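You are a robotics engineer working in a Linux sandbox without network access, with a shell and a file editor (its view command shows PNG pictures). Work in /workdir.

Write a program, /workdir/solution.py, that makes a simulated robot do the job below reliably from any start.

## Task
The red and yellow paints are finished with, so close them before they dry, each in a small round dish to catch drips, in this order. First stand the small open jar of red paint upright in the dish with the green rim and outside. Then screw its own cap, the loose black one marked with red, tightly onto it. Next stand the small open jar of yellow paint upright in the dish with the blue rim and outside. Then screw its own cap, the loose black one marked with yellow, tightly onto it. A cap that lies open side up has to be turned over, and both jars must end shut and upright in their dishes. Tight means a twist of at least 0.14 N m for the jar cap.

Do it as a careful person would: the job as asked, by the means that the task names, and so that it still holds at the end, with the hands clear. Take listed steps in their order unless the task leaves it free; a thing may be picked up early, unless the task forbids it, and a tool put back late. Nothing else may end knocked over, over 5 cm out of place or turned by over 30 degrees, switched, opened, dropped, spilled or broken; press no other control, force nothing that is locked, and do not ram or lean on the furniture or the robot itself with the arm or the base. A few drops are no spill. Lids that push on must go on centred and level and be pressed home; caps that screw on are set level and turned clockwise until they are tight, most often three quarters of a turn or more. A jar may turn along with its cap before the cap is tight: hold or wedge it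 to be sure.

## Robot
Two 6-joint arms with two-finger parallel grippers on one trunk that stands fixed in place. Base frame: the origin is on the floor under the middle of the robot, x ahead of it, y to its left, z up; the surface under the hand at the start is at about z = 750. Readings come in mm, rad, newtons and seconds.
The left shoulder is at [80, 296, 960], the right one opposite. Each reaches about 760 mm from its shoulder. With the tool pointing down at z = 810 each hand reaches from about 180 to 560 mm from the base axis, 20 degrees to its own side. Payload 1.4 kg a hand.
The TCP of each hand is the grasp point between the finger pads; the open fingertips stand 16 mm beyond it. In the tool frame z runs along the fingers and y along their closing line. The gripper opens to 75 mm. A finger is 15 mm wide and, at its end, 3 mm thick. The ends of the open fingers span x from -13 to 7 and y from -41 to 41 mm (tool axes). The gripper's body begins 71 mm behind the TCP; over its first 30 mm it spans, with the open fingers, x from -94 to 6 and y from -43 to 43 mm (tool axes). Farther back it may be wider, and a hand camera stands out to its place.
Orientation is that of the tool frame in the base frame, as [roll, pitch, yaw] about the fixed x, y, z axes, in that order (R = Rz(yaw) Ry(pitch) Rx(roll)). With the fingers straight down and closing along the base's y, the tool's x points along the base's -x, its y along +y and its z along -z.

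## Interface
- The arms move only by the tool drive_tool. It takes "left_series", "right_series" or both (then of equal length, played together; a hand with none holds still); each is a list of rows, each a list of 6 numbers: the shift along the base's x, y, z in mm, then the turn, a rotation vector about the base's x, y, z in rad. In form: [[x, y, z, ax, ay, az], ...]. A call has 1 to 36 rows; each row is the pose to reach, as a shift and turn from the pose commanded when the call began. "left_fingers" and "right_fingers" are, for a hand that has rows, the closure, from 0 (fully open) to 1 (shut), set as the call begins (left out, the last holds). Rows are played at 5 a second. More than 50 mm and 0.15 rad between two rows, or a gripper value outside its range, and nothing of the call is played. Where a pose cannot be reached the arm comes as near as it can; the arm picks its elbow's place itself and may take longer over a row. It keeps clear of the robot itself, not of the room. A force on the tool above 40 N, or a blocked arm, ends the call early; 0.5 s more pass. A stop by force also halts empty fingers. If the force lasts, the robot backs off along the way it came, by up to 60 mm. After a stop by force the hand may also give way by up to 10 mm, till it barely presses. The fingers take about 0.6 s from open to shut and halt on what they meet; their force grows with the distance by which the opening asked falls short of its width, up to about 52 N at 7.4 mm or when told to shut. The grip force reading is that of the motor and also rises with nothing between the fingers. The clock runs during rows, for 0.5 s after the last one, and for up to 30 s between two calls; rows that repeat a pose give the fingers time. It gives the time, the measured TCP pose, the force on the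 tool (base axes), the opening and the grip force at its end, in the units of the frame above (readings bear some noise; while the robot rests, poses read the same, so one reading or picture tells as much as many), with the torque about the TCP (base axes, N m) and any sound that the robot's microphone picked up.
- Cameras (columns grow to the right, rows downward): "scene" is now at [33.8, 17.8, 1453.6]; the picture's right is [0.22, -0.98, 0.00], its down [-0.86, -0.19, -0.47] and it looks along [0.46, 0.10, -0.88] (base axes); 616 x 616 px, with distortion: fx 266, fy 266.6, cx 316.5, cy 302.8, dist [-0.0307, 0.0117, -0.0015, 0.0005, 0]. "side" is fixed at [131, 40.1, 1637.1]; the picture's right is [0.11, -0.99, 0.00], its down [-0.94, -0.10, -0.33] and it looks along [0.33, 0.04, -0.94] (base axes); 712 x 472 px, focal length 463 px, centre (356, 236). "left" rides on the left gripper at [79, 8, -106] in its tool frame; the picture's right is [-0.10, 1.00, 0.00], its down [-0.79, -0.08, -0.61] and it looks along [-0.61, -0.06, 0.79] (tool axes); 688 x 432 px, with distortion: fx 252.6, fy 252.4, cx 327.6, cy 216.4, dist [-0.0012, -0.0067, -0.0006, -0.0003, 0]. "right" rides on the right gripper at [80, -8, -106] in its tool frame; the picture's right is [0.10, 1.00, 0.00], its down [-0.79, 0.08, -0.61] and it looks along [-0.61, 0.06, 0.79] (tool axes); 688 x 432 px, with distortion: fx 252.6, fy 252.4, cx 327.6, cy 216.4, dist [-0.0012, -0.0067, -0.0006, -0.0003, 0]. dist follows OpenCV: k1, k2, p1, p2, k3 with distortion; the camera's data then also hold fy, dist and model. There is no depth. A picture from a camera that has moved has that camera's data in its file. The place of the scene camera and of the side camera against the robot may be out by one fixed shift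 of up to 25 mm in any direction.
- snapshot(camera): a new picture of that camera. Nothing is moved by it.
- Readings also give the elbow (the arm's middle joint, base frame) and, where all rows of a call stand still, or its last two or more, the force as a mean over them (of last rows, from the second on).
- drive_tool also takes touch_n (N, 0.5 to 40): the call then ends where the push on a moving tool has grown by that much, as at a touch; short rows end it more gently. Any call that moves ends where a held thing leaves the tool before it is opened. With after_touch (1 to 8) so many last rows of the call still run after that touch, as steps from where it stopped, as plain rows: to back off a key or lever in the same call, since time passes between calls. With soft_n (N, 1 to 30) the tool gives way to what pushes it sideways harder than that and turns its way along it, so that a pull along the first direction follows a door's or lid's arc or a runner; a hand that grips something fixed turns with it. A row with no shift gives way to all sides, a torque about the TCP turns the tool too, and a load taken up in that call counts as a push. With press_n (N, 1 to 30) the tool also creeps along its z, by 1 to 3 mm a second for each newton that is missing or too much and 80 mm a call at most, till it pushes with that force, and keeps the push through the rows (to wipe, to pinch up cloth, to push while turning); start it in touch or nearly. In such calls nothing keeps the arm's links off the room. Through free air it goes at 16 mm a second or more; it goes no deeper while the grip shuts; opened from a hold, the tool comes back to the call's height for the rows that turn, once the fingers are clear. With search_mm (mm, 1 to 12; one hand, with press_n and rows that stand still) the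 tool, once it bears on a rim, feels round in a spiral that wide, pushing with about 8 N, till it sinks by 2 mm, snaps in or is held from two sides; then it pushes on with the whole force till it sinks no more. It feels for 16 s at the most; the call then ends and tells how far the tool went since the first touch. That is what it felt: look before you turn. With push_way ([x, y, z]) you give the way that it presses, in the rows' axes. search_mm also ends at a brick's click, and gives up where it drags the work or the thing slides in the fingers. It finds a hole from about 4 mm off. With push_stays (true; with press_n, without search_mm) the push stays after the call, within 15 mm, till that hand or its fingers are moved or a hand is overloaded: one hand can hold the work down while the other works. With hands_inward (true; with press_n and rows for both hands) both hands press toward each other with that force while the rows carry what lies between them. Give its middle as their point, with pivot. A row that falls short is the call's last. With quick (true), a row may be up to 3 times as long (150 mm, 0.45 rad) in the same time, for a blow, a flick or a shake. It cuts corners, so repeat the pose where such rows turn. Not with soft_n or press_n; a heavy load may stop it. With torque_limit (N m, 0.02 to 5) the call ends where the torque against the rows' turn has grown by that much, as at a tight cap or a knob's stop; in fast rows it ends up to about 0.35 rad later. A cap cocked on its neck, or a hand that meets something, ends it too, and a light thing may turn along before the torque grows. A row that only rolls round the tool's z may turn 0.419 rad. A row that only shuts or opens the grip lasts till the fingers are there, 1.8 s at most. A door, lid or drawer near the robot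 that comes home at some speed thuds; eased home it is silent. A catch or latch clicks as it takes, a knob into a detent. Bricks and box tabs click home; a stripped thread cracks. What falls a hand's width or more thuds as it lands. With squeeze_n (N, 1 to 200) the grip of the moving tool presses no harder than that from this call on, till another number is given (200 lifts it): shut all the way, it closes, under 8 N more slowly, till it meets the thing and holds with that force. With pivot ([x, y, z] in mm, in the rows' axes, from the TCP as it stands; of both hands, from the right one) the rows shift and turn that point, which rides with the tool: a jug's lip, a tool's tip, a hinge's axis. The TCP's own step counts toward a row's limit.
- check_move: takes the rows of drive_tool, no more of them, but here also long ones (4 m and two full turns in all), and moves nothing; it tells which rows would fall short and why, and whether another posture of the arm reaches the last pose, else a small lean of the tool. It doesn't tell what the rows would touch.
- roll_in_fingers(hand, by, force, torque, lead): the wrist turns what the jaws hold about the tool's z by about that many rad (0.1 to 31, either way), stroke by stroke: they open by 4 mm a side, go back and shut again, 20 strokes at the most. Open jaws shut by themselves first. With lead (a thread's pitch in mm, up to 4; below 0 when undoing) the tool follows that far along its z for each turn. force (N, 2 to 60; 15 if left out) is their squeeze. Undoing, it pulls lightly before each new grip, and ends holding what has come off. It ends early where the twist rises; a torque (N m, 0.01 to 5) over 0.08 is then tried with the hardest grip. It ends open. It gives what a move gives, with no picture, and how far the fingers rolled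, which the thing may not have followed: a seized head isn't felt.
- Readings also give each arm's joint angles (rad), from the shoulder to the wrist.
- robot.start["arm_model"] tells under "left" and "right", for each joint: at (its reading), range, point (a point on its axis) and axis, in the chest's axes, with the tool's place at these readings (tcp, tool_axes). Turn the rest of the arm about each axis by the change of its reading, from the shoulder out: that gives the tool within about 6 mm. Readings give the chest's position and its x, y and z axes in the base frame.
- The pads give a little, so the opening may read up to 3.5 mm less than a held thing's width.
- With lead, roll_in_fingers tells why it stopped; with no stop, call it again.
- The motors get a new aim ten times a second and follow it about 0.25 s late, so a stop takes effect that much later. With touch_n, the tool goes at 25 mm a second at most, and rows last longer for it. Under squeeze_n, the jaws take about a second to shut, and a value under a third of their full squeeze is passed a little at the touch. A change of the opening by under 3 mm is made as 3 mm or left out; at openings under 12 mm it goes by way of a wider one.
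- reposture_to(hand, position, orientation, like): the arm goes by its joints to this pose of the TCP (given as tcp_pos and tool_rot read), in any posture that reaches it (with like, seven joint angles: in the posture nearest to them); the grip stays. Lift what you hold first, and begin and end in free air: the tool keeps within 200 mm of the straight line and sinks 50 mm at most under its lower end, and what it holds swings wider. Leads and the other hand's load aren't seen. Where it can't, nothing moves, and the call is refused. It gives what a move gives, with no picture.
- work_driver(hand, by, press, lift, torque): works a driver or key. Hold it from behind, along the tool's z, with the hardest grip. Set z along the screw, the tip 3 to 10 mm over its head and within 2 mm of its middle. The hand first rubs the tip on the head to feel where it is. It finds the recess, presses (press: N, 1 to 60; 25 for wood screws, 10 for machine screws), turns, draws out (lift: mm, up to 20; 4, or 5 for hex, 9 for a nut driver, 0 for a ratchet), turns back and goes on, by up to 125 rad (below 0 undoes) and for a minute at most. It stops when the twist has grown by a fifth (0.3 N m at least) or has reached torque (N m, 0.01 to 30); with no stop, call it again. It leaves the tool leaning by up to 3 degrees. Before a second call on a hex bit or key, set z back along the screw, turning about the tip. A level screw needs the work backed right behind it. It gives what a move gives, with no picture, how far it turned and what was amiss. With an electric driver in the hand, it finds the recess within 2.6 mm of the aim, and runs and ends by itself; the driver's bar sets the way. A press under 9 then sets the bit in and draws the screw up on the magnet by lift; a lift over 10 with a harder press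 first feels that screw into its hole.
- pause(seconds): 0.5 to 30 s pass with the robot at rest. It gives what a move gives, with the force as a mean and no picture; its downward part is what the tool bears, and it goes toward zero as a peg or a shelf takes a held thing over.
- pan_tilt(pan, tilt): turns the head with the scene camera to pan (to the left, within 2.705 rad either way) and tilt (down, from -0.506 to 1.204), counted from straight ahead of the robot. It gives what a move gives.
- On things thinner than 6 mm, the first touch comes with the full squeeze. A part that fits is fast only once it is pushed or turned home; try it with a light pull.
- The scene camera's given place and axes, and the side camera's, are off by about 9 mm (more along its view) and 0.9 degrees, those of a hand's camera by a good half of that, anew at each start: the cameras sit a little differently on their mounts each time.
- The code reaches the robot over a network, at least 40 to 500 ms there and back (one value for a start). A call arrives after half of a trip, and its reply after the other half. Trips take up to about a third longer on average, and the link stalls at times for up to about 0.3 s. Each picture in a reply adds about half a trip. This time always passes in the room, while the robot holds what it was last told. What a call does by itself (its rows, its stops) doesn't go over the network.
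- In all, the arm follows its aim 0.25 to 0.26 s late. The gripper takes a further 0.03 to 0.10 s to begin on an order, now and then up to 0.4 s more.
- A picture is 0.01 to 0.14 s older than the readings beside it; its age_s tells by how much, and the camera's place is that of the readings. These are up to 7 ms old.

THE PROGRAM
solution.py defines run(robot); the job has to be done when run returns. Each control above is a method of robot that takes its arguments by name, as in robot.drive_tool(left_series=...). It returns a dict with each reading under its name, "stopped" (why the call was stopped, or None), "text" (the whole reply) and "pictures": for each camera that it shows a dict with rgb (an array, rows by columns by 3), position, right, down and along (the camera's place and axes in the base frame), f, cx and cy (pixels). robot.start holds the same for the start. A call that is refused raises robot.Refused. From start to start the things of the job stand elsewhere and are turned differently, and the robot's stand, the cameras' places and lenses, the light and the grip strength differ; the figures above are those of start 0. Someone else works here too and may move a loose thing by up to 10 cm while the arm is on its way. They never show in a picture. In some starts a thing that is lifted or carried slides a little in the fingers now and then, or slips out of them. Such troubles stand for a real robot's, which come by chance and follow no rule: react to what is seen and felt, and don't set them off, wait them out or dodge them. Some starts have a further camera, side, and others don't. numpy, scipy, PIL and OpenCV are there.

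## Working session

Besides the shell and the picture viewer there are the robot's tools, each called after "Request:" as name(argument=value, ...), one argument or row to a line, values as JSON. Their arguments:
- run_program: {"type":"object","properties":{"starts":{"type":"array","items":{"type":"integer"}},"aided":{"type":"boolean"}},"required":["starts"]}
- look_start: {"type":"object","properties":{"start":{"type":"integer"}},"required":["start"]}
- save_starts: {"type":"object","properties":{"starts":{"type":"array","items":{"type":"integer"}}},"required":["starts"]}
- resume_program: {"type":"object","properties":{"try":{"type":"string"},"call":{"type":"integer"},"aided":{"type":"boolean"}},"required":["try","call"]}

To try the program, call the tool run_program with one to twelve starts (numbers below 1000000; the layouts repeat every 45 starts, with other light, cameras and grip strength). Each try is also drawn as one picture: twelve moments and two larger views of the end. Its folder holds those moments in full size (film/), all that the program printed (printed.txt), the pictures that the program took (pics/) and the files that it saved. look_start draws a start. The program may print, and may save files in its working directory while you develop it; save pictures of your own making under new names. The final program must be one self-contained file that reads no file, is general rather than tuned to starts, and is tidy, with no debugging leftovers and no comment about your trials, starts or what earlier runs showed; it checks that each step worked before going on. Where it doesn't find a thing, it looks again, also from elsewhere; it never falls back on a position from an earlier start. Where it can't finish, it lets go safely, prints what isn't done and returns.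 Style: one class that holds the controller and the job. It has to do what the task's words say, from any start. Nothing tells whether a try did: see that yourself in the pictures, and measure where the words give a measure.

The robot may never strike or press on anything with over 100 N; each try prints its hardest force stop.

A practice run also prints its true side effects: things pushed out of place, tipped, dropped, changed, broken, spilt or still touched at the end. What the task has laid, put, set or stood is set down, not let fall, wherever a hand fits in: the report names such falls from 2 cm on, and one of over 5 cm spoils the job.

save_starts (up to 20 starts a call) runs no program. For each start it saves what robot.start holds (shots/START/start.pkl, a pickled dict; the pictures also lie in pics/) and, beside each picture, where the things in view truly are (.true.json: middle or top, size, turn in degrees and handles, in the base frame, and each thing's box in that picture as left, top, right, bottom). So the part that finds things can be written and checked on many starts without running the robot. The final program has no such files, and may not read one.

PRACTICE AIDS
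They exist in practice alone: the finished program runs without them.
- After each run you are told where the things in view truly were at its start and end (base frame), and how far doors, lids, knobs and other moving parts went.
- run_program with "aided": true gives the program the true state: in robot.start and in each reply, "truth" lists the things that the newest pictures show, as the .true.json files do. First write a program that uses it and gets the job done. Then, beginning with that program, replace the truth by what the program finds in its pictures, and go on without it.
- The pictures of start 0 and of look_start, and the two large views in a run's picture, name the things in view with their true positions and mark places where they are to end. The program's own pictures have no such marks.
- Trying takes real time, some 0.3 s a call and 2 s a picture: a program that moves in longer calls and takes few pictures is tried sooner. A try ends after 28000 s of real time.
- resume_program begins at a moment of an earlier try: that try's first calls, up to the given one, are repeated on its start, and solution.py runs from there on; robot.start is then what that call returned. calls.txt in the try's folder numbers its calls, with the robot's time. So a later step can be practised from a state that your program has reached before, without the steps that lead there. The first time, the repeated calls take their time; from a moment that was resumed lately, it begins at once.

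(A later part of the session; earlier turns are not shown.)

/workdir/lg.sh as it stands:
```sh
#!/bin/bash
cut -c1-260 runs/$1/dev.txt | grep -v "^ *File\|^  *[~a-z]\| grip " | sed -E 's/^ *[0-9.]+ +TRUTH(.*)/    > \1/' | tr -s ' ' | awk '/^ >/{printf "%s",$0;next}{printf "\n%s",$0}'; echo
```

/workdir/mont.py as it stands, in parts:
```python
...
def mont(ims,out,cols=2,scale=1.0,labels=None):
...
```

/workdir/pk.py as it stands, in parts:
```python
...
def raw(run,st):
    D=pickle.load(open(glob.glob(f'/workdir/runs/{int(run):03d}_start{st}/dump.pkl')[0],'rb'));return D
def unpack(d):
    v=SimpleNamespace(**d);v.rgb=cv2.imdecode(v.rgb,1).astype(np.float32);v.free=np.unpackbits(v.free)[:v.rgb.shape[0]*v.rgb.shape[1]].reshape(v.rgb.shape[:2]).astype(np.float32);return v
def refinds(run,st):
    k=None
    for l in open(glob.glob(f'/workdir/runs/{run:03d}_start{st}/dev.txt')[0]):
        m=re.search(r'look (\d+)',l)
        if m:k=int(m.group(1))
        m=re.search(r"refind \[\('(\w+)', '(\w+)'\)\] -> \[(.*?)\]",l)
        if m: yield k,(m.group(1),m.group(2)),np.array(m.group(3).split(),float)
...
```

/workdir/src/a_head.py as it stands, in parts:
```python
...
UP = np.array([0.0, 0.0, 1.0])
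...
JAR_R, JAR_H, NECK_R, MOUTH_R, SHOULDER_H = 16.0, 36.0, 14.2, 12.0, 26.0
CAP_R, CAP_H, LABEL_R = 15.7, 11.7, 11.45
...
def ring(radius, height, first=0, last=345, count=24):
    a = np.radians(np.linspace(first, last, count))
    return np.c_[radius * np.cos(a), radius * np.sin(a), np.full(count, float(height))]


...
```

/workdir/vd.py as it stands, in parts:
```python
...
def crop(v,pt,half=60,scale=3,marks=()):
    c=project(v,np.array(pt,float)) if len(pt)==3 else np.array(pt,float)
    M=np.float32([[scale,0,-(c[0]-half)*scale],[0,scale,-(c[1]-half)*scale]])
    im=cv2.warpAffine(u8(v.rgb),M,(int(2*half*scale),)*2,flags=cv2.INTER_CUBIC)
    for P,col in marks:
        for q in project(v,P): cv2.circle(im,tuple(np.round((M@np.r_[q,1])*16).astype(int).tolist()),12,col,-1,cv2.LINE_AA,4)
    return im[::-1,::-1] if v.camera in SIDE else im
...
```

```bash
cd /workdir && for r in 021_start10 022_start10 022_start0 022_start1 022_start2 021_start0; do echo == $r; grep  "REL" runs/$r/dev.txt | sed -E 's/.*(before|after).*F (\[.*\]) (roll -?[0-9]+).*(REL -?[0-9]+).*/\1 \3 \4/' | tr '\n' ';'; echo; done; cat jr.py
```

```text
== 021_start10

== 022_start10
before roll -2 REL -58;after roll -10 REL 153;before roll 1 REL 153;after roll -7 REL 6;before roll 0 REL 6;after roll -10 REL 1;before roll -3 REL 1;after roll -11 REL 0;before roll -6 REL 1;after roll -5 REL -22;before roll -1 REL -22;after roll -9 REL -23;
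== 022_start0

== 022_start1

== 022_start2

== 021_start0

from vd import *
import json
def rawviews(run):
    c=dump(run,0);out=[]
    for f in sorted(glob.glob(f'/workdir/runs/{run:03d}_start0/pics/*.png')):
        j=json.load(open(f[:-3]+'json'));j['rgb']=cv2.imread(f)[...,::-1]
        v=make_view('left',j);v.p,v.R=c.arms['left'].mount;out.append(v)
    return out
V=rawviews(19)
axis=np.array([0,0,-1.]);ims=[];S=[]
def strip(own,foot,axis,R=JAR_R):
    side=unit(np.cross(axis,own.p-foot));axes=np.array([np.cross(side,axis),side,axis])
    pts=np.array([ring(R,h,-75,75,151) for h in np.arange(26,0,-0.3)])
    return sample(own.rgb,project(own,foot+pts@axes))
for own in V:
    top=np.array([1,0,4.8])
    top,s=fit_edges(own,top,*circle_edges(own,top,axis,[(11.45,0,0,354)]),np.eye(3)[:2],4,-1)
    print(top,s)
    S.append(strip(own,top-(CAP_H+27)*axis,axis,15.5))
    ims.append(u8(1.6*S[-1]))
mont(ims,'v/a.png',5,2.4,list(range(15)))
def feat(own,foot,axis,R=15.3):
    side=unit(np.cross(axis,own.p-foot));axes=np.array([np.cross(side,axis),side,axis])
    pts=np.array([ring(R,h,-70,70,141) for h in np.arange(7,20.1,0.5)])
    c=log_colour(sample(own.rgb,project(own,foot+pts@axes)))
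    g=np.gradient(cv2.GaussianBlur(c,(0,0),1.0),axis=1)
    g=g-cv2.GaussianBlur(g,(0,0),sigmaX=6,sigmaY=1)
    g=g*[2,2,1]
    return (np.tanh(g/0.015)*np.cos(np.radians(np.arange(-70,71)))[:,None]**2)
def shift(a,b):
    sh=np.arange(-15,61);sc=[]
    for s in sh:
        A,B=(a[:,:141-s],b[:,s:]) if s>=0 else (a[:,-s:],b[:,:s])
        sc.append((A*B).sum()/np.sqrt((A*A).sum()*(B*B).sum()))
    sc=np.array(sc);k=sc.argmax();o=sc[np.abs(sh-sh[k])>6]
    return sh[k],round(sc[k],2),round(o.max(),2)
F=[]
for own in V:
    top=np.array([1,0,4.8])
    top,s=fit_edges(own,top,*circle_edges(own,top,axis,[(11.45,0,0,354)]),np.eye(3)[:2],4,-1)
    F.append(feat(own,top-(CAP_H+27)*axis,axis))
for a,b,t in((3,5,10),(6,8,7),(9,11,7),(12,14,6),(3,4,0),(3,2,34),(6,3,24),(6,5,34),(9,6,27),(9,8,34),(12,9,33),(12,11,34),(1,0,0),(2,1,'?')):
    print(a,b,t,shift(F[a],F[b]))
mont([u8(128+100*f) for f in F],'v/a.png',5,2.4)
```

```bash
cd /workdir && cat t8.py; echo ------; cat t10.py; for r in 016 017 018 019 020; do echo == $r; tail -3 runs/${r}_start0/solution.py | cut -c1-100;  done; ./lg.sh 016_start0 | tail -40
```

```text
def run(robot):
    def f(d):
        h='left';A=d.arms[h];Y='right';B=d.arms[Y]
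        H=np.radians(45);lam=np.radians(25);th=np.radians(52)
        foot=d.load_foot(h)*[1,1,0]+758*UP
        def tr(): d.take(h);d.truth(foot)
        def st(tag):
            r=d.reading;p,R=d.pose(h)
            d.say(tag,'foot',d.load_foot(h)-foot,'head %.1f'%np.degrees(wrap(np.arctan2(-R[1,0],-R[0,0])-H)),'F',r[h+'_contact_force'],'T',r[h+'_ft_torque'],'Y F',r[Y+'_contact_force'],'T',r[Y+'_ft_torque'],'lag',((A.aim-A.strain-A.joints)*1000).round(),A.width,r[Y+'_width'])
        c=d.load_foot(h)
        for k in range(3):
            d.send(h,[A.joints]*2);d.grip(h,37)
            R=tool_turn(H+np.radians(10),-lam);d.move(h,c-R@A.load.foot,R,speed=12,within=1);st('back');tr()
            d.grip(h,0);st('shut');c=d.load_foot(h)
            for a in range(6,-23,-4):
                R=tool_turn(H+np.radians(a),-lam);d.follow(h,d.line(h,c-R@A.load.foot,R,10),learn=False);st('turn %d'%a);tr()
    devrun(robot,f)
------
def run(robot):
    def f(d):
        cap,jar=('cap','red'),('jar','red');h='left';A=d.arms[h]
        foot=d.things[jar];rad=d.heading_to(h,foot)
        def st(tag):
            r=d.reading;p,R=d.pose(h)
            d.say(tag,d.load_foot(h)-foot,'hd %.1f'%np.degrees(wrap(np.arctan2(-R[1,0],-R[0,0])-rad)),'tilt',np.degrees((R@UP)[:2]),'F',r[h+'_contact_force'],'T',r[h+'_ft_torque'],'lag',((A.aim-A.strain-A.joints)*1000).round(),A.width);d.rel(h,foot)
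        def path(c,a,b,speed=25):
            q=A.joints;path=[]
            for s in d.eased(abs(b-a)*300/speed):
                R=tool_turn(rad+a+s*(b-a));q=d.solve(h,c-R@A.load.foot,R,q);path.append(q)
            return path
        def arc(c,a,b,speed=25,**k): d.follow(h,path(c,a,b,speed),**k)
        def regrip(a,b,z=None):
            c=d.load_foot(h)
            if z: c[2]=z
            d.follow(h,[A.joints]*2,learn=False);d.grip(h,AJAR)
            arc(c,a,b);d.move(h,c-tool_turn(rad+b)@A.load.foot,tool_turn(rad+b),within=1);d.grip(h,0)
            return d.load_foot(h)
        c=regrip(-1.5,1.3,758+29.5);arc(c,1.3,-1.4,push=5,learn=False);st('long')
        c=regrip(-1.4,0.5,758+29.5);arc(c,0.5,-0.3,push=3,learn=False);st('snug');hd=-0.3
        for F,sp,lim in((20,38,None),(20,25,0.15),(20,25,0.1),(20,25,0.05),(36,25,0.2),(36,25,0.15),(36,38,0.3)):
            c=regrip(hd,0.3,758+30)
            d.follow(h,[A.joints]*2,push=F,learn=False)
            P=path(c,0.3,-0.3,sp);snd=d.send
            if lim: d.send=lambda hand,aims:snd(hand,aims,torque_limit=lim)
            try: d.follow(h,P,push=F,learn=False)
            except Setback as e: pass
            d.send=snd
            st('turn %d %d %s'%(F,sp,lim))
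            p,R=d.pose(h);hd=wrap(np.arctan2(-R[1,0],-R[0,0])-rad)
            d.follow(h,[A.joints]*2,learn=False)
        del d.send
        d.let_go(h)
    devrun(robot,f)
== 016
        d.move(Y,p,R,speed=6,within=1.0);d.take(Y);tr();d.say('Y at',d.pose(Y)[0]-p,d.reading[Y+'_co
        d.say('pinch',d.grip(Y,0,15));d.take(Y);tr();d.take('scene')
    devrun(robot,f)
== 017
        for a in range(10,-21,-5):
            R=tool_turn(H+np.radians(a),-lam);d.follow(h,d.line(h,c-R@A.load.foot,R,10),learn=False)
    devrun(robot,f)
== 018
            for a in range(6,-23,-4):
                R=tool_turn(H+np.radians(a),-lam);d.follow(h,d.line(h,c-R@A.load.foot,R,10),learn=Fa
    devrun(robot,f)
== 019
            d.follow(h,[A.joints]*2,learn=False)
        d.let_go(h)
    devrun(robot,f)
== 020
        del d.send
        d.let_go(h)
    devrun(robot,f)

 287.5 light cap 31.3 > jar [318, 184, 776] y-56 t0 | dish [322, 179, 765] y91 t0 | cap [318, 184, 793] y128 t0 > jar [316, 182, 776] y-68 t1 | dish [322, 179, 765] y91 t0 | cap [316, 183, 792] y3 t1
 303.0 let_go ['left'] -> None cpu 0.0
 310.3 look 2 left spots 11 10 d [ 1.62 0.24 -0.27] [ 0.03 -0.32 -0.22]
 310.3 cap seen [325.31 179.16 785. ] [323.74 179.65 758. ] > jar [316, 182, 776] y-68 t0 | dish [322, 179, 765] y91 t0 | cap [316, 182, 792] y2 t0
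 310.3 dish seen [329.64 175.46 750. ]
 312.8 look 3 left spots 5 5 d [ 0.5 -0.15 0.07] [-0.02 -0.09 0.05] > jar [317, 182, 776] y-68 t0 | dish [322, 179, 765] y91 t0 | cap [317, 182, 792] y2 t0
 319.3 drag 6 [333.92 179.11 757.75] > jar [325, 182, 776] y-68 t0 | dish [322, 179, 765] y91 t0 | cap [325, 182, 792] y2 t0
 320.9 drag 9 [335.6 181.34 758.03] > jar [326, 184, 776] y-68 t0 | dish [322, 179, 765] y91 t0 | cap [326, 184, 792] y2 t0
 322.5 drag 12 [338.89 184.12 758.51] > jar [329, 187, 776] y-68 t0 | dish [322, 179, 765] y91 t0 | cap [329, 187, 792] y2 t0
 324.1 drag 15 [339.4 185.8 757.96] > jar [330, 189, 776] y-68 t0 | dish [322, 179, 765] y91 t0 | cap [330, 189, 792] y2 t0
 332.6 look 9 right spots 13 10 d [ 1.14 -2.05 -2.99] [-0.75 -0.1 0.07]
 336.4 look 10 right spots 4 2 d [0. 0. 0.] [0. 0. 0.] > jar [331, 189, 776] y-68 t0 | dish [322, 179, 765] y91 t0 | cap [331, 189, 792] y2 t0
 342.8 look 12 right spots 2 1 d [0. 0. 0.] [0. 0. 0.] > jar [331, 189, 776] y-68 t0 | dish [322, 179, 765] y91 t0 | cap [331, 189, 792] y2 t0 > jar [331, 189, 776] y-68 t0 | dish [322, 179, 765] y91 t0 | cap [331, 189, 792] y2 t0
 345.4 Y at [ 0.35 -0.3 1.76] [-3.8, -3.1, 2.4]
 348.9 TEXT ['stopped in row 1 (right hand): the held thing left the tool; the commanded pose is now the measured one']
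 348.9 Traceback (most recent call last):
<run_path>.Setback: the right arm stopped in row 1 (right hand): the held thing left the tool; the commanded pose is now the measured one
```

```bash
cd /workdir && for r in 018 019 020; do echo == $r; ./lg.sh ${r}_start0 | grep -v "look\|sight" | cut -c1-250 | tail -34; done
```

```text
== 018

 425.1 back foot [0.41 0.49 1.22] head 9.9 F [1.1, 0.6, -0.2] T [0.06, -0.05, 0.0] Y F [1.6, 2.2, 0.4] T [0.06, -0.04, 0.03] lag [ 2. 17. -11. 12. -14. -8.] 36.9 28.8 > jar [334, 191, 777] y-66 t1 | dish [324, 183, 765] y88 t0 | cap [334, 191, 793] y
 427.7 shut foot [0.27 0.46 1.12] head 9.9 F [0.1, -0.1, 0.1] T [0.05, 0.01, 0.02] Y F [1.1, 2.8, -0.5] T [0.09, -0.04, -0.02] lag [ 2. 16. -11. 12. -13. -8.] 30.4 28.8
 429.6 turn 6 foot [0.13 0.74 1.14] head 7.0 F [-3.5, -0.3, -0.3] T [-0.04, -0.03, 0.1] Y F [2.2, 2.5, 0.3] T [0.03, -0.01, -0.01] lag [ 5. 20. -19. 16. 5. -22.] 30.4 28.8 > jar [334, 191, 777] y-66 t1 | dish [324, 183, 765] y88 t0 | cap [334, 192, 7
 431.7 turn 2 foot [0.51 0.81 1.13] head 2.5 F [-1.7, 0.4, 1.9] T [-0.03, 0.02, 0.07] Y F [1.5, 1.6, 0.6] T [0.09, -0.06, -0.05] lag [ 5. 14. -9. 8. 5. -13.] 30.4 28.5 > jar [334, 191, 777] y-67 t2 | dish [324, 183, 765] y88 t0 | cap [334, 192, 793] 
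 433.9 turn -2 foot [0.36 0.12 0.8 ] head -0.9 F [-1.7, -0.3, 1.0] T [-0.06, -0.03, 0.12] Y F [1.1, 1.0, 0.0] T [0.08, -0.04, -0.04] lag [ 6. 17. -17. 16. 10. -21.] 30.4 28.5 > jar [334, 191, 777] y-68 t2 | dish [324, 183, 765] y88 t0 | cap [334, 191
 436.1 turn -6 foot [1.09 0.09 0.86] head -5.0 F [-4.3, 0.1, 1.6] T [-0.03, -0.05, 0.19] Y F [1.5, 2.6, -0.3] T [0.07, 0.0, -0.05] lag [ 6. 17. -15. 15. 8. -22.] 30.4 28.5 > jar [334, 191, 777] y-69 t1 | dish [324, 183, 765] y88 t0 | cap [335, 191, 7
 438.3 turn -10 foot [ 1.11 -0.04 0.96] head -8.5 F [-3.9, -0.4, 0.8] T [0.0, -0.03, 0.22] Y F [2.1, 3.3, -1.1] T [0.05, -0.06, -0.05] lag [ 11. 18. -19. 19. 17. -25.] 30.4 28.2 > jar [335, 191, 777] y-69 t2 | dish [324, 183, 765] y88 t0 | cap [335, 
 440.5 turn -14 foot [ 1.7 -0.08 0.96] head -12.6 F [-3.3, 1.0, 0.8] T [-0.05, -0.07, 0.23] Y F [0.7, 2.0, 0.9] T [0.09, -0.01, -0.11] lag [ 9. 14. -12. 13. 12. -25.] 30.4 28.2 > jar [335, 191, 777] y-70 t2 | dish [324, 183, 765] y88 t0 | cap [335, 1
 442.7 turn -18 foot [ 2.35 -0.55 0.89] head -16.4 F [-3.2, -0.4, 0.5] T [0.0, -0.03, 0.25] Y F [1.6, 2.6, 0.2] T [0.03, 0.01, -0.14] lag [ 11. 16. -14. 18. 17. -27.] 30.4 28.2 > jar [335, 191, 777] y-71 t2 | dish [324, 183, 765] y88 t0 | cap [336, 1
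 445.1 turn -22 foot [ 2.56 -1.09 0.73] head -20.3 F [-3.7, 1.2, 0.4] T [-0.01, 0.01, 0.24] Y F [2.0, 2.1, -0.5] T [-0.04, 0.0, -0.14] lag [ 12. 16. -15. 19. 20. -28.] 30.4 27.9 > jar [336, 190, 777] y-72 t2 | dish [324, 183, 765] y88 t0 | cap [336, 
 452.8 back foot [ 0.3 -0.37 1.65] head 10.3 F [-2.8, -0.7, 0.8] T [0.05, -0.03, -0.02] Y F [1.9, 2.3, 0.2] T [0.01, 0.03, -0.09] lag [ 3. 19. -15. 13. -6. 0.] 37.5 27.9 > jar [335, 190, 777] y-72 t2 | dish [324, 183, 765] y88 t0 | cap [336, 190, 792
 455.4 shut foot [ 0.7 -0.87 1.65] head 10.3 F [-3.6, 0.4, 0.6] T [-0.01, -0.06, 0.0] Y F [0.4, 1.1, 0.5] T [0.09, 0.03, -0.03] lag [ 1. 16. -11. 10. -6. -1.] 31.0 27.9
 457.4 turn 6 foot [ 1.53 -1.21 2.5 ] head 7.5 F [-4.4, -0.3, 0.8] T [-0.01, -0.04, 0.26] Y F [0.6, 1.6, -0.3] T [0.03, 0.0, -0.18] lag [ 8. 22. -21. 17. 10. -29.] 31.0 27.9 > jar [336, 190, 777] y-72 t2 | dish [324, 183, 765] y88 t0 | cap [336, 191,
 459.5 turn 2 foot [ 2.07 -1.48 2.51] head 3.8 F [-4.0, 0.1, -0.4] T [-0.03, -0.06, 0.29] Y F [0.6, 1.8, -0.3] T [0.06, 0.02, -0.18] lag [ 8. 21. -19. 17. 11. -34.] 31.0 27.9 > jar [336, 190, 778] y-73 t2 | dish [324, 183, 765] y88 t0 | cap [337, 191
 462.1 TEXT ['stopped in row 8 (right hand): the held thing left the tool; the commanded pose is now the measured one']
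 462.1 Traceback (most recent call last):
 R=tool_turn(H+np.radians(a),-lam);d.follow(h,d.line(h,c-R@A.load.foot,R,10),learn=False);st('turn %d'%a);tr()
<run_path>.Setback: the left arm stopped in row 8 (right hand): the held thing left the tool; the commanded pose is now the measured one

== 019

 294.8 long [-7.93 2.17 27.66] hd -79.8 tilt [-0.28 -0.1 ] F [2.0, -0.8, 2.3] T [0.0, 0.03, 0.06] lag [ 2. -14. 2. -0. 10. -9.] 30.7 > REL 55 cap 314,184,792 y-25 t0 ish 322,179,765 y91 t0 jar 314,184,776 y-80 t0
 312.6 snug [-8.27 2.43 29.16] hd -16.7 tilt [-0.01 -0.16] F [3.6, -1.8, 1.0] T [0.07, -0.01, 0.03] lag [ 5. -13. 2. 3. -0. -8.] 31.3 > REL 37 cap 314,184,791 y-71 t0 ish 322,179,765 y91 t0 jar 314,184,776 y-108 t0
 322.1 shut [-8.68 2.58 29.88] hd 17.6 tilt [-0.03 -0.06] F [2.5, -0.9, 0.3] T [0.08, 0.03, 0.0] lag [ -3. -10. 3. -2. -2. 2.] 31.3 > REL 37 cap 314,184,791 y-71 t0 ish 322,179,765 y91 t0 jar 314,184,776 y-108 t0
 323.5 press 12 [-8.7 3.44 29.32] hd 17.6 tilt [0.1 0.1] F [2.8, -1.9, 10.5] T [0.05, -0.16, -0.05] lag [-2. -9. -1. 2. -6. 2.] 31.3 > REL 37 cap 314,184,791 y-71 t0 ish 322,179,765 y91 t0 jar 314,184,776 y-108 t0
 328.9 turn 12 [-9.89 3.72 29.3 ] hd -16.4 tilt [-0.21 -0.23] F [2.3, 0.5, 10.0] T [0.06, -0.15, 0.06] lag [ 7. -9. -2. 1. 1. -9.] 31.3 > REL 27 cap 313,185,791 y-104 t0 ish 322,179,765 y91 t0 jar 313,185,776 y-131 t0
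 339.4 shut [-10.29 3.58 29.92] hd 17.6 tilt [0.1 0.1] F [2.0, -0.7, 0.1] T [-0.03, 0.02, -0.03] lag [-5. -8. 1. 2. 1. -3.] 30.7 > REL 26 cap 312,185,792 y-105 t0 ish 322,179,765 y91 t0 jar 312,185,776 y-131 t0
 340.8 press 20 [-9.92 5.18 28.85] hd 17.6 tilt [0.17 0.33] F [0.4, -1.7, 17.5] T [0.06, -0.23, -0.04] lag [ -2. -10. -1. 6. -4. -0.] 30.7 > REL 26 cap 312,185,791 y-105 t0 ish 322,179,765 y91 t0 jar 312,185,776 y-131 t0
 346.2 turn 20 [-11.01 4.44 28.77] hd -16.1 tilt [-0.27 0.02] F [1.9, 0.3, 18.0] T [0.0, -0.32, 0.08] lag [ 6. -15. 4. -2. -2. -16.] 30.7 > REL 19 cap 312,186,791 y-139 t0 ish 322,179,765 y90 t0 jar 312,186,776 y-158 t0
 358.5 shut [-9.76 5.06 30. ] hd 17.5 tilt [ 0.05 -0.26] F [1.6, -1.0, 0.4] T [0.03, 0.03, 0.01] lag [ -0. -11. -4. 4. 0. 3.] 31.0 > REL 19 cap 311,186,791 y-139 t0 ish 322,179,765 y90 t0 jar 311,186,776 y-158 t0
 360.1 press 28 [-10.29 7.04 28.72] hd 17.6 tilt [0.09 0.14] F [2.3, -0.2, 25.2] T [0.02, -0.37, 0.0] lag [ 1. -11. -10. 8. -7. 3.] 31.0 > REL 19 cap 311,186,791 y-139 t0 ish 322,179,765 y90 t0 jar 311,186,776 y-158 t0
 365.5 turn 28 [-12.92 6.15 27.95] hd -16.0 tilt [-0.75 -0.1 ] F [2.9, -1.3, 25.0] T [0.04, -0.42, 0.03] lag [ 6. -17. -0. -2. 4. -17.] 31.0 > REL 12 cap 311,187,791 y-172 t0 ish 322,179,765 y89 t0 jar 311,187,776 y176 t0
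 376.0 shut [-10.43 5.49 29.91] hd 17.6 tilt [ 0.11 -0.27] F [2.1, -1.4, 0.5] T [0.04, 0.05, -0.07] lag [-2. -7. 0. 2. 0. -1.] 31.3 > REL 12 cap 311,186,791 y-173 t0 ish 320,180,765 y89 t0 jar 311,186,776 y175 t0
 377.6 press 34 [-14.41 8.06 25.26] hd 17.5 tilt [-0.63 0.48] F [-0.7, -0.6, 28.8] T [0.0, -0.52, -0.07] lag [ -4. -20. -8. 5. -7. -0.] 31.3 > REL 12 cap 311,186,791 y-173 t0 ish 320,180,765 y89 t0 jar 311,186,776 y175 t0
 383.0 turn 34 [-15.86 7.87 26.01] hd -15.6 tilt [-1.27 0.14] F [2.9, 0.3, 29.3] T [-0.02, -0.51, 0.06] lag [ 8. -22. -3. -3. 4. -22.] 31.3 > REL 6 cap 310,188,791 y154 t0 ish 320,179,765 y88 t0 jar 310,188,776 y148 t0
 389.6 let_go ['left'] -> None cpu 0.0
== 020

 297.9 long [-6.29 3.25 27.67] hd -79.7 tilt [-0.66 0.05] F [3.4, 0.1, 3.0] T [0.0, -0.02, 0.06] lag [ 4. -19. 9. -7. 2. -12.] 30.7 > REL 58 cap 316,187,792 y-26 t0 ish 322,179,765 y91 t0 jar 316,187,776 y-84 t0
 313.6 snug [-6.03 4.05 29.37] hd -16.9 tilt [-0.06 0.35] F [2.6, -0.1, 1.0] T [0.0, -0.03, 0.01] lag [ 4. -14. 7. 3. -7. -6.] 31.3 > REL 37 cap 316,186,791 y-72 t0 ish 322,179,765 y91 t0 jar 316,186,776 y-109 t0
 330.9 turn 20 38 None [-8.72 4.62 28.37] hd -16.1 tilt [-0.32 0.07] F [0.8, 0.1, 17.3] T [0.0, -0.28, 0.06] lag [ 0. -11. 1. -1. -1. -23.] 31.3 > REL 19 cap 314,187,791 y-105 t0 ish 322,179,765 y91 t0 jar 314,187,776 y-124 t0
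 345.5 TEXT ['stopped in row 7 (left hand): the torque grew by the amount asked; the commanded pose is now the measured one']
 345.5 turn 20 25 0.15 [-9.35 6.69 31.27] hd 3.4 tilt [-1.1 0.41] F [1.6, -0.7, 0.5] T [0.03, 0.05, 0.0] lag [0. 0. 0. 0. 0. 0.] 30.7 > REL 19 cap 314,187,792 y-120 t1 ish 321,180,765 y91 t0 jar 313,188,776 y-139 t1
 363.9 turn 20 25 0.1 [-10.93 7.3 28.47] hd -16.4 tilt [-0.37 -0.22] F [0.2, -0.2, 18.8] T [0.07, -0.29, 0.04] lag [ 5. -13. -3. 13. 4. -14.] 31.3 > REL 19 cap 312,189,791 y-153 t0 ish 321,179,765 y90 t0 jar 312,189,776 y-172 t0
 381.2 turn 20 25 0.05 [-11.93 6.29 28.11] hd -16.1 tilt [-0.53 -0.26] F [2.1, 0.3, 18.6] T [0.08, -0.29, 0.07] lag [ 3. -16. 0. 10. 5. -20.] 31.0 > REL 17 cap 310,188,791 y173 t0 ish 321,179,765 y89 t0 jar 310,188,776 y156 t0
 398.3 turn 36 25 0.2 [-17.03 6.89 25.74] hd -16.1 tilt [-1.16 -0.5 ] F [1.7, -0.9, 32.1] T [0.13, -0.59, 0.03] lag [ 8. -22. -11. 19. 14. -16.] 30.7 > REL 7 cap 309,187,791 y140 t1 ish 320,179,765 y87 t0 jar 309,187,776 y133 t1
 415.2 turn 36 25 0.15 [-17.88 6.23 24.54] hd -15.9 tilt [-1.49 -0.4 ] F [3.9, -0.5, 30.4] T [0.16, -0.49, 0.05] lag [ 7. -25. -5. 1. 15. -21.] 31.3 > REL 7 cap 308,186,791 y106 t1 ish 319,179,765 y84 t0 jar 308,186,776 y99 t1
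 430.8 turn 36 38 0.3 [-19.66 4.32 25.32] hd -16.0 tilt [-1.55 -0.22] F [2.3, -1.1, 31.8] T [0.03, -0.64, 0.05] lag [ 4. -25. -5. 11. 13. -21.] 31.0 > REL 6 cap 306,184,791 y72 t1 ish 319,179,765 y83 t0 jar 306,184,776 y66 t1
 437.2 let_go ['left'] -> None cpu 0.0
```

```bash
cd /workdir && for r in 017 018; do echo == $r; ./lg.sh ${r}_start0 | grep "turn \|shut\|back" | sed -E 's/foot \[[^]]*\]//; s/lag \[[^]]*\]//; s/dish \[[^]]*\] y-?[0-9]+ t[0-9]+//; s/\[3[0-9]{2}, 1[0-9]{2}, 7[0-9]{2}\]//g' | cut -c1-250 | tail -34; done; cat t7.py
```

```text
== 017
 398.4 turn 10  head 10.1 F [-4.3, 0.5, 0.2] T [0.04, -0.04, 0.08] Y F [1.8, 3.8, 0.7] T [-0.01, -0.03, 0.02]  31.0 28.8 > jar  y-65 t1 |  | cap  y-2 t1
 400.6 turn 5  head 5.7 F [-3.4, -0.8, 1.2] T [0.04, -0.05, 0.07] Y F [1.3, 2.9, -0.2] T [0.08, -0.02, -0.04]  31.0 28.8 > jar  y-65 t1 |  | cap  y-6 t1
 403.0 turn 0  head 0.6 F [-4.3, 0.8, 0.6] T [-0.01, 0.0, 0.05] Y F [0.9, 3.5, 0.1] T [0.04, -0.04, -0.02]  31.0 28.8 > jar  y-65 t0 |  | cap  y-12 t0
 405.2 turn -5  head -4.7 F [-4.5, -0.4, 0.4] T [-0.01, -0.04, 0.07] Y F [0.7, 3.0, 0.5] T [0.04, -0.05, 0.0]  31.0 28.8 > jar  y-65 t1 |  | cap  y-17 t1
 407.4 turn -10  head -9.4 F [-4.1, -0.4, 0.3] T [0.0, 0.04, 0.11] Y F [1.6, 3.2, -0.3] T [0.04, -0.07, -0.04]  31.0 28.8 > jar  y-65 t1 |  | cap  y-21 t1
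 409.8 turn -15  head -14.8 F [-4.1, 1.6, 1.6] T [-0.01, -0.07, 0.07] Y F [2.3, 2.6, -1.0] T [0.06, -0.02, -0.04]  31.0 28.8 > jar  y-65 t1 |  | cap  y-27 t1
 412.0 turn -20  head -19.3 F [-4.1, -0.4, 0.9] T [0.02, -0.07, 0.09] Y F [1.4, 2.5, -0.6] T [0.09, -0.03, 0.01]  31.0 28.8 > jar  y-65 t1 |  | cap  y-31 t1
== 018
 425.1 back  head 9.9 F [1.1, 0.6, -0.2] T [0.06, -0.05, 0.0] Y F [1.6, 2.2, 0.4] T [0.06, -0.04, 0.03]  36.9 28.8 > jar  y-66 t1 |  | cap  y-31 t1
 427.7 shut  head 9.9 F [0.1, -0.1, 0.1] T [0.05, 0.01, 0.02] Y F [1.1, 2.8, -0.5] T [0.09, -0.04, -0.02]  30.4 28.8
 429.6 turn 6  head 7.0 F [-3.5, -0.3, -0.3] T [-0.04, -0.03, 0.1] Y F [2.2, 2.5, 0.3] T [0.03, -0.01, -0.01]  30.4 28.8 > jar  y-66 t1 |  | cap  y-34 t1
 431.7 turn 2  head 2.5 F [-1.7, 0.4, 1.9] T [-0.03, 0.02, 0.07] Y F [1.5, 1.6, 0.6] T [0.09, -0.06, -0.05]  30.4 28.5 > jar  y-67 t2 |  | cap  y-39 t2
 433.9 turn -2  head -0.9 F [-1.7, -0.3, 1.0] T [-0.06, -0.03, 0.12] Y F [1.1, 1.0, 0.0] T [0.08, -0.04, -0.04]  30.4 28.5 > jar  y-68 t2 |  | cap  y-42 t2
 436.1 turn -6  head -5.0 F [-4.3, 0.1, 1.6] T [-0.03, -0.05, 0.19] Y F [1.5, 2.6, -0.3] T [0.07, 0.0, -0.05]  30.4 28.5 > jar  y-69 t1 |  | cap  y-46 t1
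 438.3 turn -10  head -8.5 F [-3.9, -0.4, 0.8] T [0.0, -0.03, 0.22] Y F [2.1, 3.3, -1.1] T [0.05, -0.06, -0.05]  30.4 28.2 > jar  y-69 t2 |  | cap  y-50 t2
 440.5 turn -14  head -12.6 F [-3.3, 1.0, 0.8] T [-0.05, -0.07, 0.23] Y F [0.7, 2.0, 0.9] T [0.09, -0.01, -0.11]  30.4 28.2 > jar  y-70 t2 |  | cap  y-54 t2
 442.7 turn -18  head -16.4 F [-3.2, -0.4, 0.5] T [0.0, -0.03, 0.25] Y F [1.6, 2.6, 0.2] T [0.03, 0.01, -0.14]  30.4 28.2 > jar  y-71 t2 |  | cap  y-57 t2
 445.1 turn -22  head -20.3 F [-3.7, 1.2, 0.4] T [-0.01, 0.01, 0.24] Y F [2.0, 2.1, -0.5] T [-0.04, 0.0, -0.14]  30.4 27.9 > jar  y-72 t2 |  | cap  y-61 t2
 452.8 back  head 10.3 F [-2.8, -0.7, 0.8] T [0.05, -0.03, -0.02] Y F [1.9, 2.3, 0.2] T [0.01, 0.03, -0.09]  37.5 27.9 > jar  y-72 t2 |  | cap  y-61 t2
 455.4 shut  head 10.3 F [-3.6, 0.4, 0.6] T [-0.01, -0.06, 0.0] Y F [0.4, 1.1, 0.5] T [0.09, 0.03, -0.03]  31.0 27.9
 457.4 turn 6  head 7.5 F [-4.4, -0.3, 0.8] T [-0.01, -0.04, 0.26] Y F [0.6, 1.6, -0.3] T [0.03, 0.0, -0.18]  31.0 27.9 > jar  y-72 t2 |  | cap  y-63 t2
 459.5 turn 2  head 3.8 F [-4.0, 0.1, -0.4] T [-0.03, -0.06, 0.29] Y F [0.6, 1.8, -0.3] T [0.06, 0.02, -0.18]  31.0 27.9 > jar  y-73 t2 |  | cap  y-67 t2
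 462.1 Traceback (most recent call last):
 R=tool_turn(H+np.radians(a),-lam);d.follow(h,d.line(h,c-R@A.load.foot,R,10),learn=False);st('turn %d'%a);tr()
<run_path>.Setback: the left arm stopped in row 8 (right hand): the held thing left the tool; the commanded pose is now the measured one
def ypose(foot,h,th,d=3,zc=15):
    R=tool_turn(h,th);return foot+zc*UP-d*np.array([np.cos(h),np.sin(h),0])-R@np.array([-7.5,0,15.5]),R
def run(robot):
    def f(d):
        h='left';A=d.arms[h];Y='right';B=d.arms[Y]
        H=np.radians(45);lam=np.radians(25);th=np.radians(52)
        way=np.array([np.cos(H),np.sin(H),0]);left=np.cross(UP,way)
        foot=d.load_foot(h)*[1,1,0]+758*UP
        def tr(): d.take(h);d.truth(foot)
        def st(tag):
            r=d.reading;p,R=d.pose(h)
            d.say(tag,'foot',d.load_foot(h)-foot,'head %.1f'%np.degrees(wrap(np.arctan2(-R[1,0],-R[0,0])-H)),'F',r[h+'_contact_force'],'T',r[h+'_ft_torque'],'Y F',r[Y+'_contact_force'],'T',r[Y+'_ft_torque'],'lag',((A.aim-A.strain-A.joints)*1000).round(),A.width,r[Y+'_width'])
        d.grip(Y,38)
        f2=foot+2*way-2*left+1*UP
        p,R=ypose(f2,H,th,12,22);d.move(Y,p,R,speed=6,within=1.0);tr()
        for dd in(5,3,0,-3):
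            p,R=ypose(f2,H,th,dd);d.move(Y,p,R,speed=5,within=1.0);d.take(Y);tr();d.say('Y at',dd,d.pose(Y)[0]-p,d.reading[Y+'_contact_force'])
            try: d.say('pinch',dd,d.grip(Y,0,15))
            except Setback as e: d.say(e)
            tr();d.grip(Y,38)
        p,R=ypose(f2,H,th,3);d.move(Y,p,R,speed=5,within=1.0);d.grip(Y,0,30);st('pinched');tr()
        c=d.load_foot(h)
        for a in range(10,-21,-5):
            R=tool_turn(H+np.radians(a),-lam);d.follow(h,d.line(h,c-R@A.load.foot,R,10),learn=False);st('turn %d'%a);tr()
    devrun(robot,f)
```

```bash
cd /workdir && cat > e5.py <<'EOF'
from pk import *
ims=[]
for run,st in ((25,3),(25,0),(25,1),(25,2)):
    D=raw(run,st);n0=0
    for k,n,foot in refinds(run,st):
        d=D['views'][k]
        if n[0]!='jar' or not d['load']:continue
        R=d['R']@d['mount'][1].T;p=d['p']-R@d['mount'][0];L=d['load'];cap=p+R@(L.foot+6*L.axis)
        T={t['name'][-3:]:np.array(t['centre'],float) for t in d['truth'] if np.linalg.norm(np.array(t['centre'])[:2]-foot[:2])<30}
        if 'cap' in T and 'jar' in T:
            e=((T['cap']-T['jar'])-(cap-foot-18*UP))@R
            tl=[t['tilt'] for t in d['truth'] if t['name'][-3:]=='cap' and np.linalg.norm(np.array(t['centre'])[:2]-foot[:2])<30]
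            print(st,k,n,d['camera'],'err(tool)',e,'foot',L.foot,L.axis,'tilt',tl,'agree',d['agree'],len(d['rays']),d['mount'][0])
            if st==3 and len(ims)<4:
                v=unpack(d);ims.append(crop(v,foot+50*UP,70,3.2,[(foot+ring(NECK_R,36,count=36),(0,255,0)),(foot+ring(MOUTH_R,36,count=36),(0,255,255)),(foot+ring(JAR_R,0),(0,0,255)),(p+(L.foot+ring(CAP_R,0))@R.T,(255,0,255)),(p+(L.foot+ring(LABEL_R,-CAP_H))@R.T,(255,255,0))]))
mont(ims,'v/a.png',2,1.3)
EOF
./py e5.py
```

```text
3 28 ('jar', 'red') left err(tool) [ 0.32 -0.9   0.16] foot [-1.51 -0.38 17.07] [-0.  0. -1.] tilt [0] agree 14 14 [  82.22    8.27 -102.73]
3 59 ('jar', 'yellow') right err(tool) [ 0.57 -0.45  0.09] foot [-0.08  0.58 18.73] [-0. -0. -1.] tilt [0] agree 9 11 [  82.45  -14.22 -104.68]
3 60 ('jar', 'yellow') right err(tool) [0.05 0.48 0.3 ] foot [-0.25  0.67 18.73] [-0. -0. -1.] tilt [0] agree 11 11 [  82.45  -14.22 -104.68]
3 61 ('jar', 'yellow') right err(tool) [ 1.   -0.25 -0.13] foot [-0.29  0.71 18.73] [-0. -0. -1.] tilt [0] agree 10 11 [  82.45  -14.22 -104.68]
3 62 ('jar', 'yellow') right err(tool) [ 0.09 -0.37  0.46] foot [-0.29  0.71 18.73] [-0. -0. -1.] tilt [0] agree 8 9 [  82.45  -14.22 -104.68]
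3 82 ('jar', 'yellow') right err(tool) [ 0.46 -1.04  0.46] foot [-0.78  0.71 17.58] [-0.  0. -1.] tilt [0] agree 10 11 [  82.45  -14.22 -104.68]
3 83 ('jar', 'yellow') right err(tool) [ 0.3  -0.31  0.15] foot [-0.9   0.71 17.58] [-0.  0. -1.] tilt [0] agree 10 11 [  82.45  -14.22 -104.68]
3 84 ('jar', 'yellow') right err(tool) [ 0.87 -0.01  0.4 ] foot [-0.9   0.71 17.58] [-0.  0. -1.] tilt [0] agree 8 9 [  82.45  -14.22 -104.68]
3 85 ('jar', 'yellow') right err(tool) [ 0.51  0.07 -0.01] foot [-0.9   0.71 17.58] [-0.  0. -1.] tilt [0] agree 9 10 [  82.45  -14.22 -104.68]
3 105 ('jar', 'yellow') right err(tool) [ 0.01 -0.21  0.95] foot [ 0.41  0.54 18.12] [-0.01 -0.   -1.  ] tilt [1] agree 10 12 [  82.45  -14.22 -104.68]
3 106 ('jar', 'yellow') right err(tool) [ 0.26 -0.24  0.67] foot [ 0.24  0.62 18.12] [-0.01 -0.   -1.  ] tilt [0] agree 10 11 [  82.45  -14.22 -104.68]
3 107 ('jar', 'yellow') right err(tool) [ 0.23 -0.47  0.69] foot [ 0.28  0.62 18.12] [-0.01 -0.   -1.  ] tilt [0] agree 10 11 [  82.45  -14.22 -104.68]
3 108 ('jar', 'yellow') right err(tool) [ 0.37 -0.31  0.59] foot [ 0.24  0.67 18.12] [-0.01 -0.   -1.  ] tilt [0] agree 11 12 [  82.45  -14.22 -104.68]
0 28 ('jar', 'red') left err(tool) [-0.23 -0.89  0.09] foot [-0.42 -0.17 17.36] [ 0.  0. -1.] tilt [1] agree 9 10 [  76.94    4.26 -102.09]
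0 77 ('jar', 'yellow') left err(tool) [ 0.41 -1.33 -0.04] foot [-0.65 -0.25 17.88] [-0.  0. -1.] tilt [0] agree 14 14 [  76.94    4.26 -102.09]
1 28 ('jar', 'red') left err(tool) [-0.61 -0.72 -0.51] foot [-1.43 -0.04 18.01] [ 0.  0. -1.] tilt [1] agree 13 15 [  77.85    1.18 -103.6 ]
2 28 ('jar', 'red') left err(tool) [ 1.17 -0.39 -0.52] foot [-0.11 -0.21 17.47] [-0.  0. -1.] tilt [0] agree 11 12 [ 69.64   6.01 -97.52]
```

View /workdir/v/a.png

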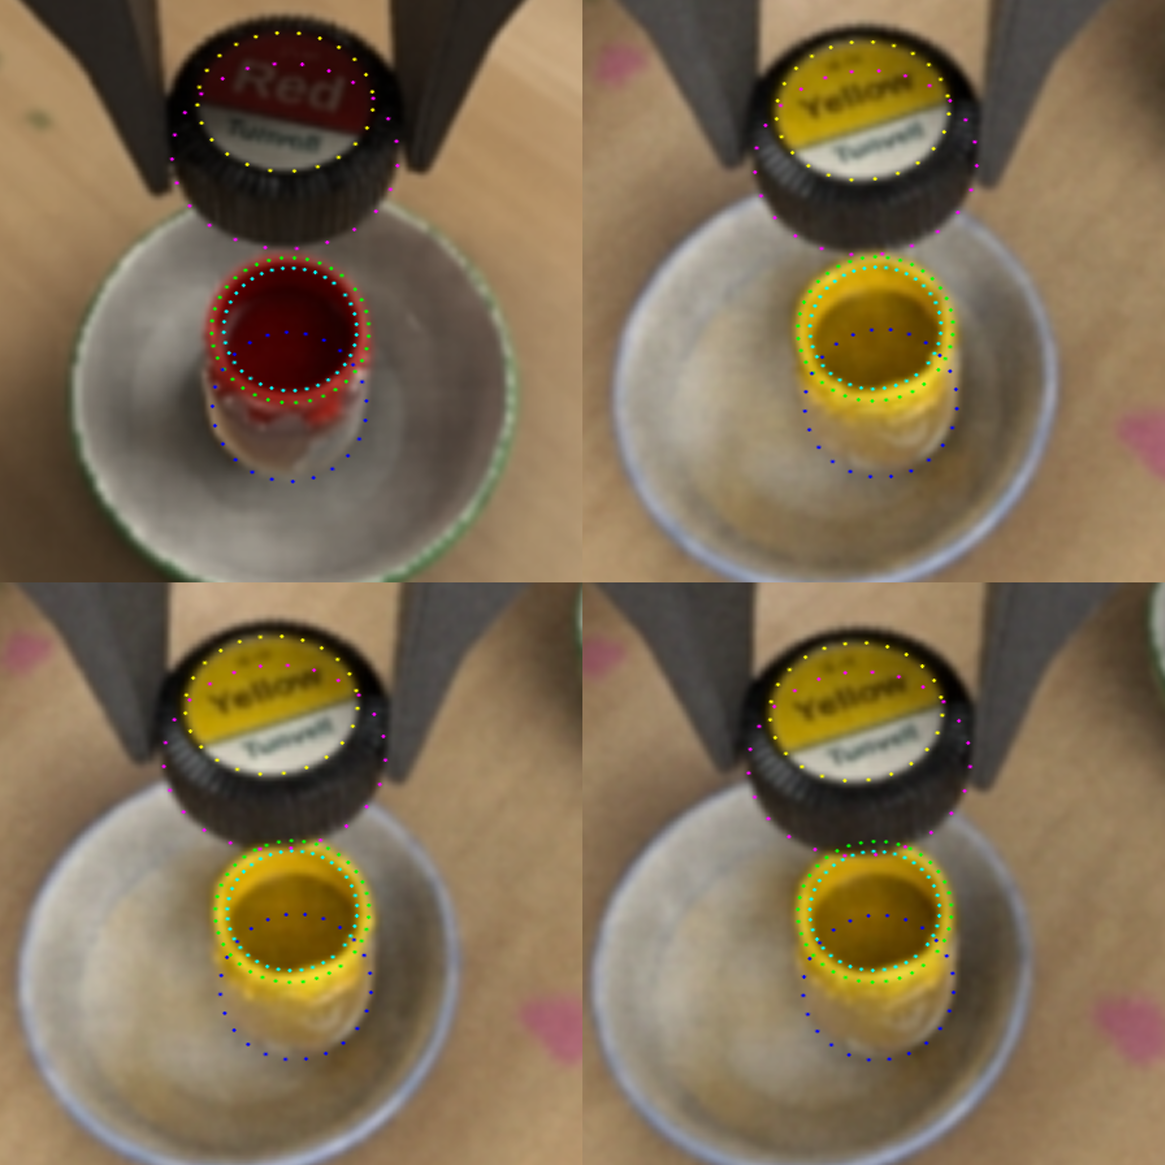

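```bash
cd /workdir && awk 'NR<4' runs/025_start3/calls.txt | cut -c1-200; grep -n " 5[78][0-9]\.[0-9]" runs/025_start3/calls.txt | cut -c1-160 | head -30; grep -n "look" runs/025_start3/dev.txt | sed -n 30,45p | cut -c1-200; cat t11.py
```

```text
1 3.5 s drive_tool
2 4.7 s drive_tool
3 8.5 s drive_tool
280:280 570.0 s snapshot
281:281 572.8 s drive_tool
282:282 572.9 s snapshot
283:283 575.1 s drive_tool
284:284 577.5 s drive_tool
285:285 577.6 s snapshot
286:286 580.3 s drive_tool
287:287 585.8 s drive_tool
288:288 585.9 s snapshot
289:289 589.5 s drive_tool
116: 572.8   look 57 right spots 5 4 d [-0.13  0.36  0.77] [-0.08 -0.05  0.25]
120: 585.8   look 59 right spots 11 9 d [-1.55  0.79 -1.01] [-0.06  0.19  0.16]
125: 599.2   look 60 right spots 11 11 d [ 0.26 -0.32  0.02] [-0.02  0.04 -0.04]
130: 618.9   look 61 right spots 11 10 d [ 0.71 -0.8   0.38] [ 0.09 -0.02 -0.19]
135: 632.3   look 62 right spots 9 8 d [-0.8   1.15 -0.32] [-0.05  0.02  0.23]
141: 654.3   look 63 right spots 8 7 d [ 1.02 -0.47 -0.23] [-0.06 -0.02 -0.13]
143: 677.0   look 64 right spots 9 8 d [ 0.45 -0.02 -0.2 ] [-0.04  0.    0.  ]
146: 690.7   look 66 left spots 32 31 d [0.21 0.59 0.16] [-0.01 -0.18  0.1 ]
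147: 694.4   look 67 left spots 24 23 d [-0.35 -0.52  0.34] [ 0.    0.01 -0.12]
148: 700.6   look 68 left spots 17 14 d [ 0.38 -0.02  0.17] [-0.07 -0.07  0.08]
149: 703.9   look 69 left spots 21 21 d [-0.59 -0.98  0.04] [ 0.06  0.05 -0.18]
150: 708.2   look 70 left spots 16 13 d [-0.31  0.53  0.01] [ 0.01 -0.01 -0.04]
151: 711.2   look 71 left spots 18 15 d [-0.26 -0.63  0.01] [-0.03  0.03 -0.05]
152: 719.7   look 72 right spots 23 22 d [-0.47 -0.35 -0.09] [-0.02 -0.11 -0.12]
153: 723.3   look 73 right spots 14 13 d [-0.41  0.04  0.39] [-0.03  0.12  0.07]
154: 729.5   look 74 right spots 17 14 d [ 0.49 -0.11  0.1 ] [ 0.09 -0.08 -0.11]
def run(robot):
    def f(d):
        cap,jar,dish=('cap','red'),('jar','red'),('dish','green');d.things[jar][2]=758
        for a in d.arms.values(): a.limits[2,0]=ELBOW_BEND
        plan=d.plan_screwing(jar,dish);hand=plan.hand;plan.first-=0.5
        heading=d.plan_grip(cap,[hand],[0])[1]
        d.hover(cap,hand,heading,0.0);d.pick(cap,hand,heading,0.0);d.sight_cap(d.take(hand));d.raise_load(hand)
        d.bring(hand,d.load_foot(hand)+25*UP,speed=15)
        R,load,A=tool_turn(plan.first,plan.lean),d.arms[hand].load,d.arms[hand]
        ahead=turn(plan.first*UP)@[1,0,0]
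        for off in((2,0),(-2,0),(0,2),(0,-2),(1.5,1.5),(-1.5,-1.5),(0,0)):
            d.bring(hand,d.things[jar]+(JAR_H+55)*UP,R,speed=18,within=1.5)
            v=d.look(hand);d.sight_cap(v)
            rim=d.refind(v,jar)+JAR_H*UP+turn(plan.first*UP)@[*off,0]
            def at(tilt,s,h):
                Rt=tool_turn(plan.first,plan.lean+np.radians(tilt))
                return rim-(14.5+s)*ahead-h*UP+Rt@R.T@(14.5*ahead)-Rt@load.foot,Rt
            def tr(tag):
                d.take(hand);d.note(tag+' '+d.reltxt(),rim)
            def run(keys,n):
                q=A.joints;path=[]
                for a,b in zip(keys,keys[1:]):
                    for s in np.linspace(0,1,n+1)[1:]:
                        q=d.solve(hand,*at(*(np.array(a)+s*(np.array(b)-a))),q);path.append(q)
                d.follow(hand,path,learn=False)
            d.move(hand,*at(20,4,-4),speed=12,within=1.2);d.say('OFF',off)
            run([(20,4,-4),(20,4,3)],3);tr('low')
            run([(20,4,3),(20,-0.5,3.3)],3);tr('hook')
            run([(20,-0.5,3.3),(11,-2,3.6),(4,-3,4),(0,-2.5,5.5)],4);tr('level')
            run([(0,-2.5,5.5),(0,-2,11)],3);tr('down')
            d.follow(hand,d.orbit(plan,plan.first,plan.first+0.6,25),push=3,learn=False);d.bring(hand,d.load_foot(hand)+18*UP,speed=5);tr('off')
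    devrun(robot,f)
```

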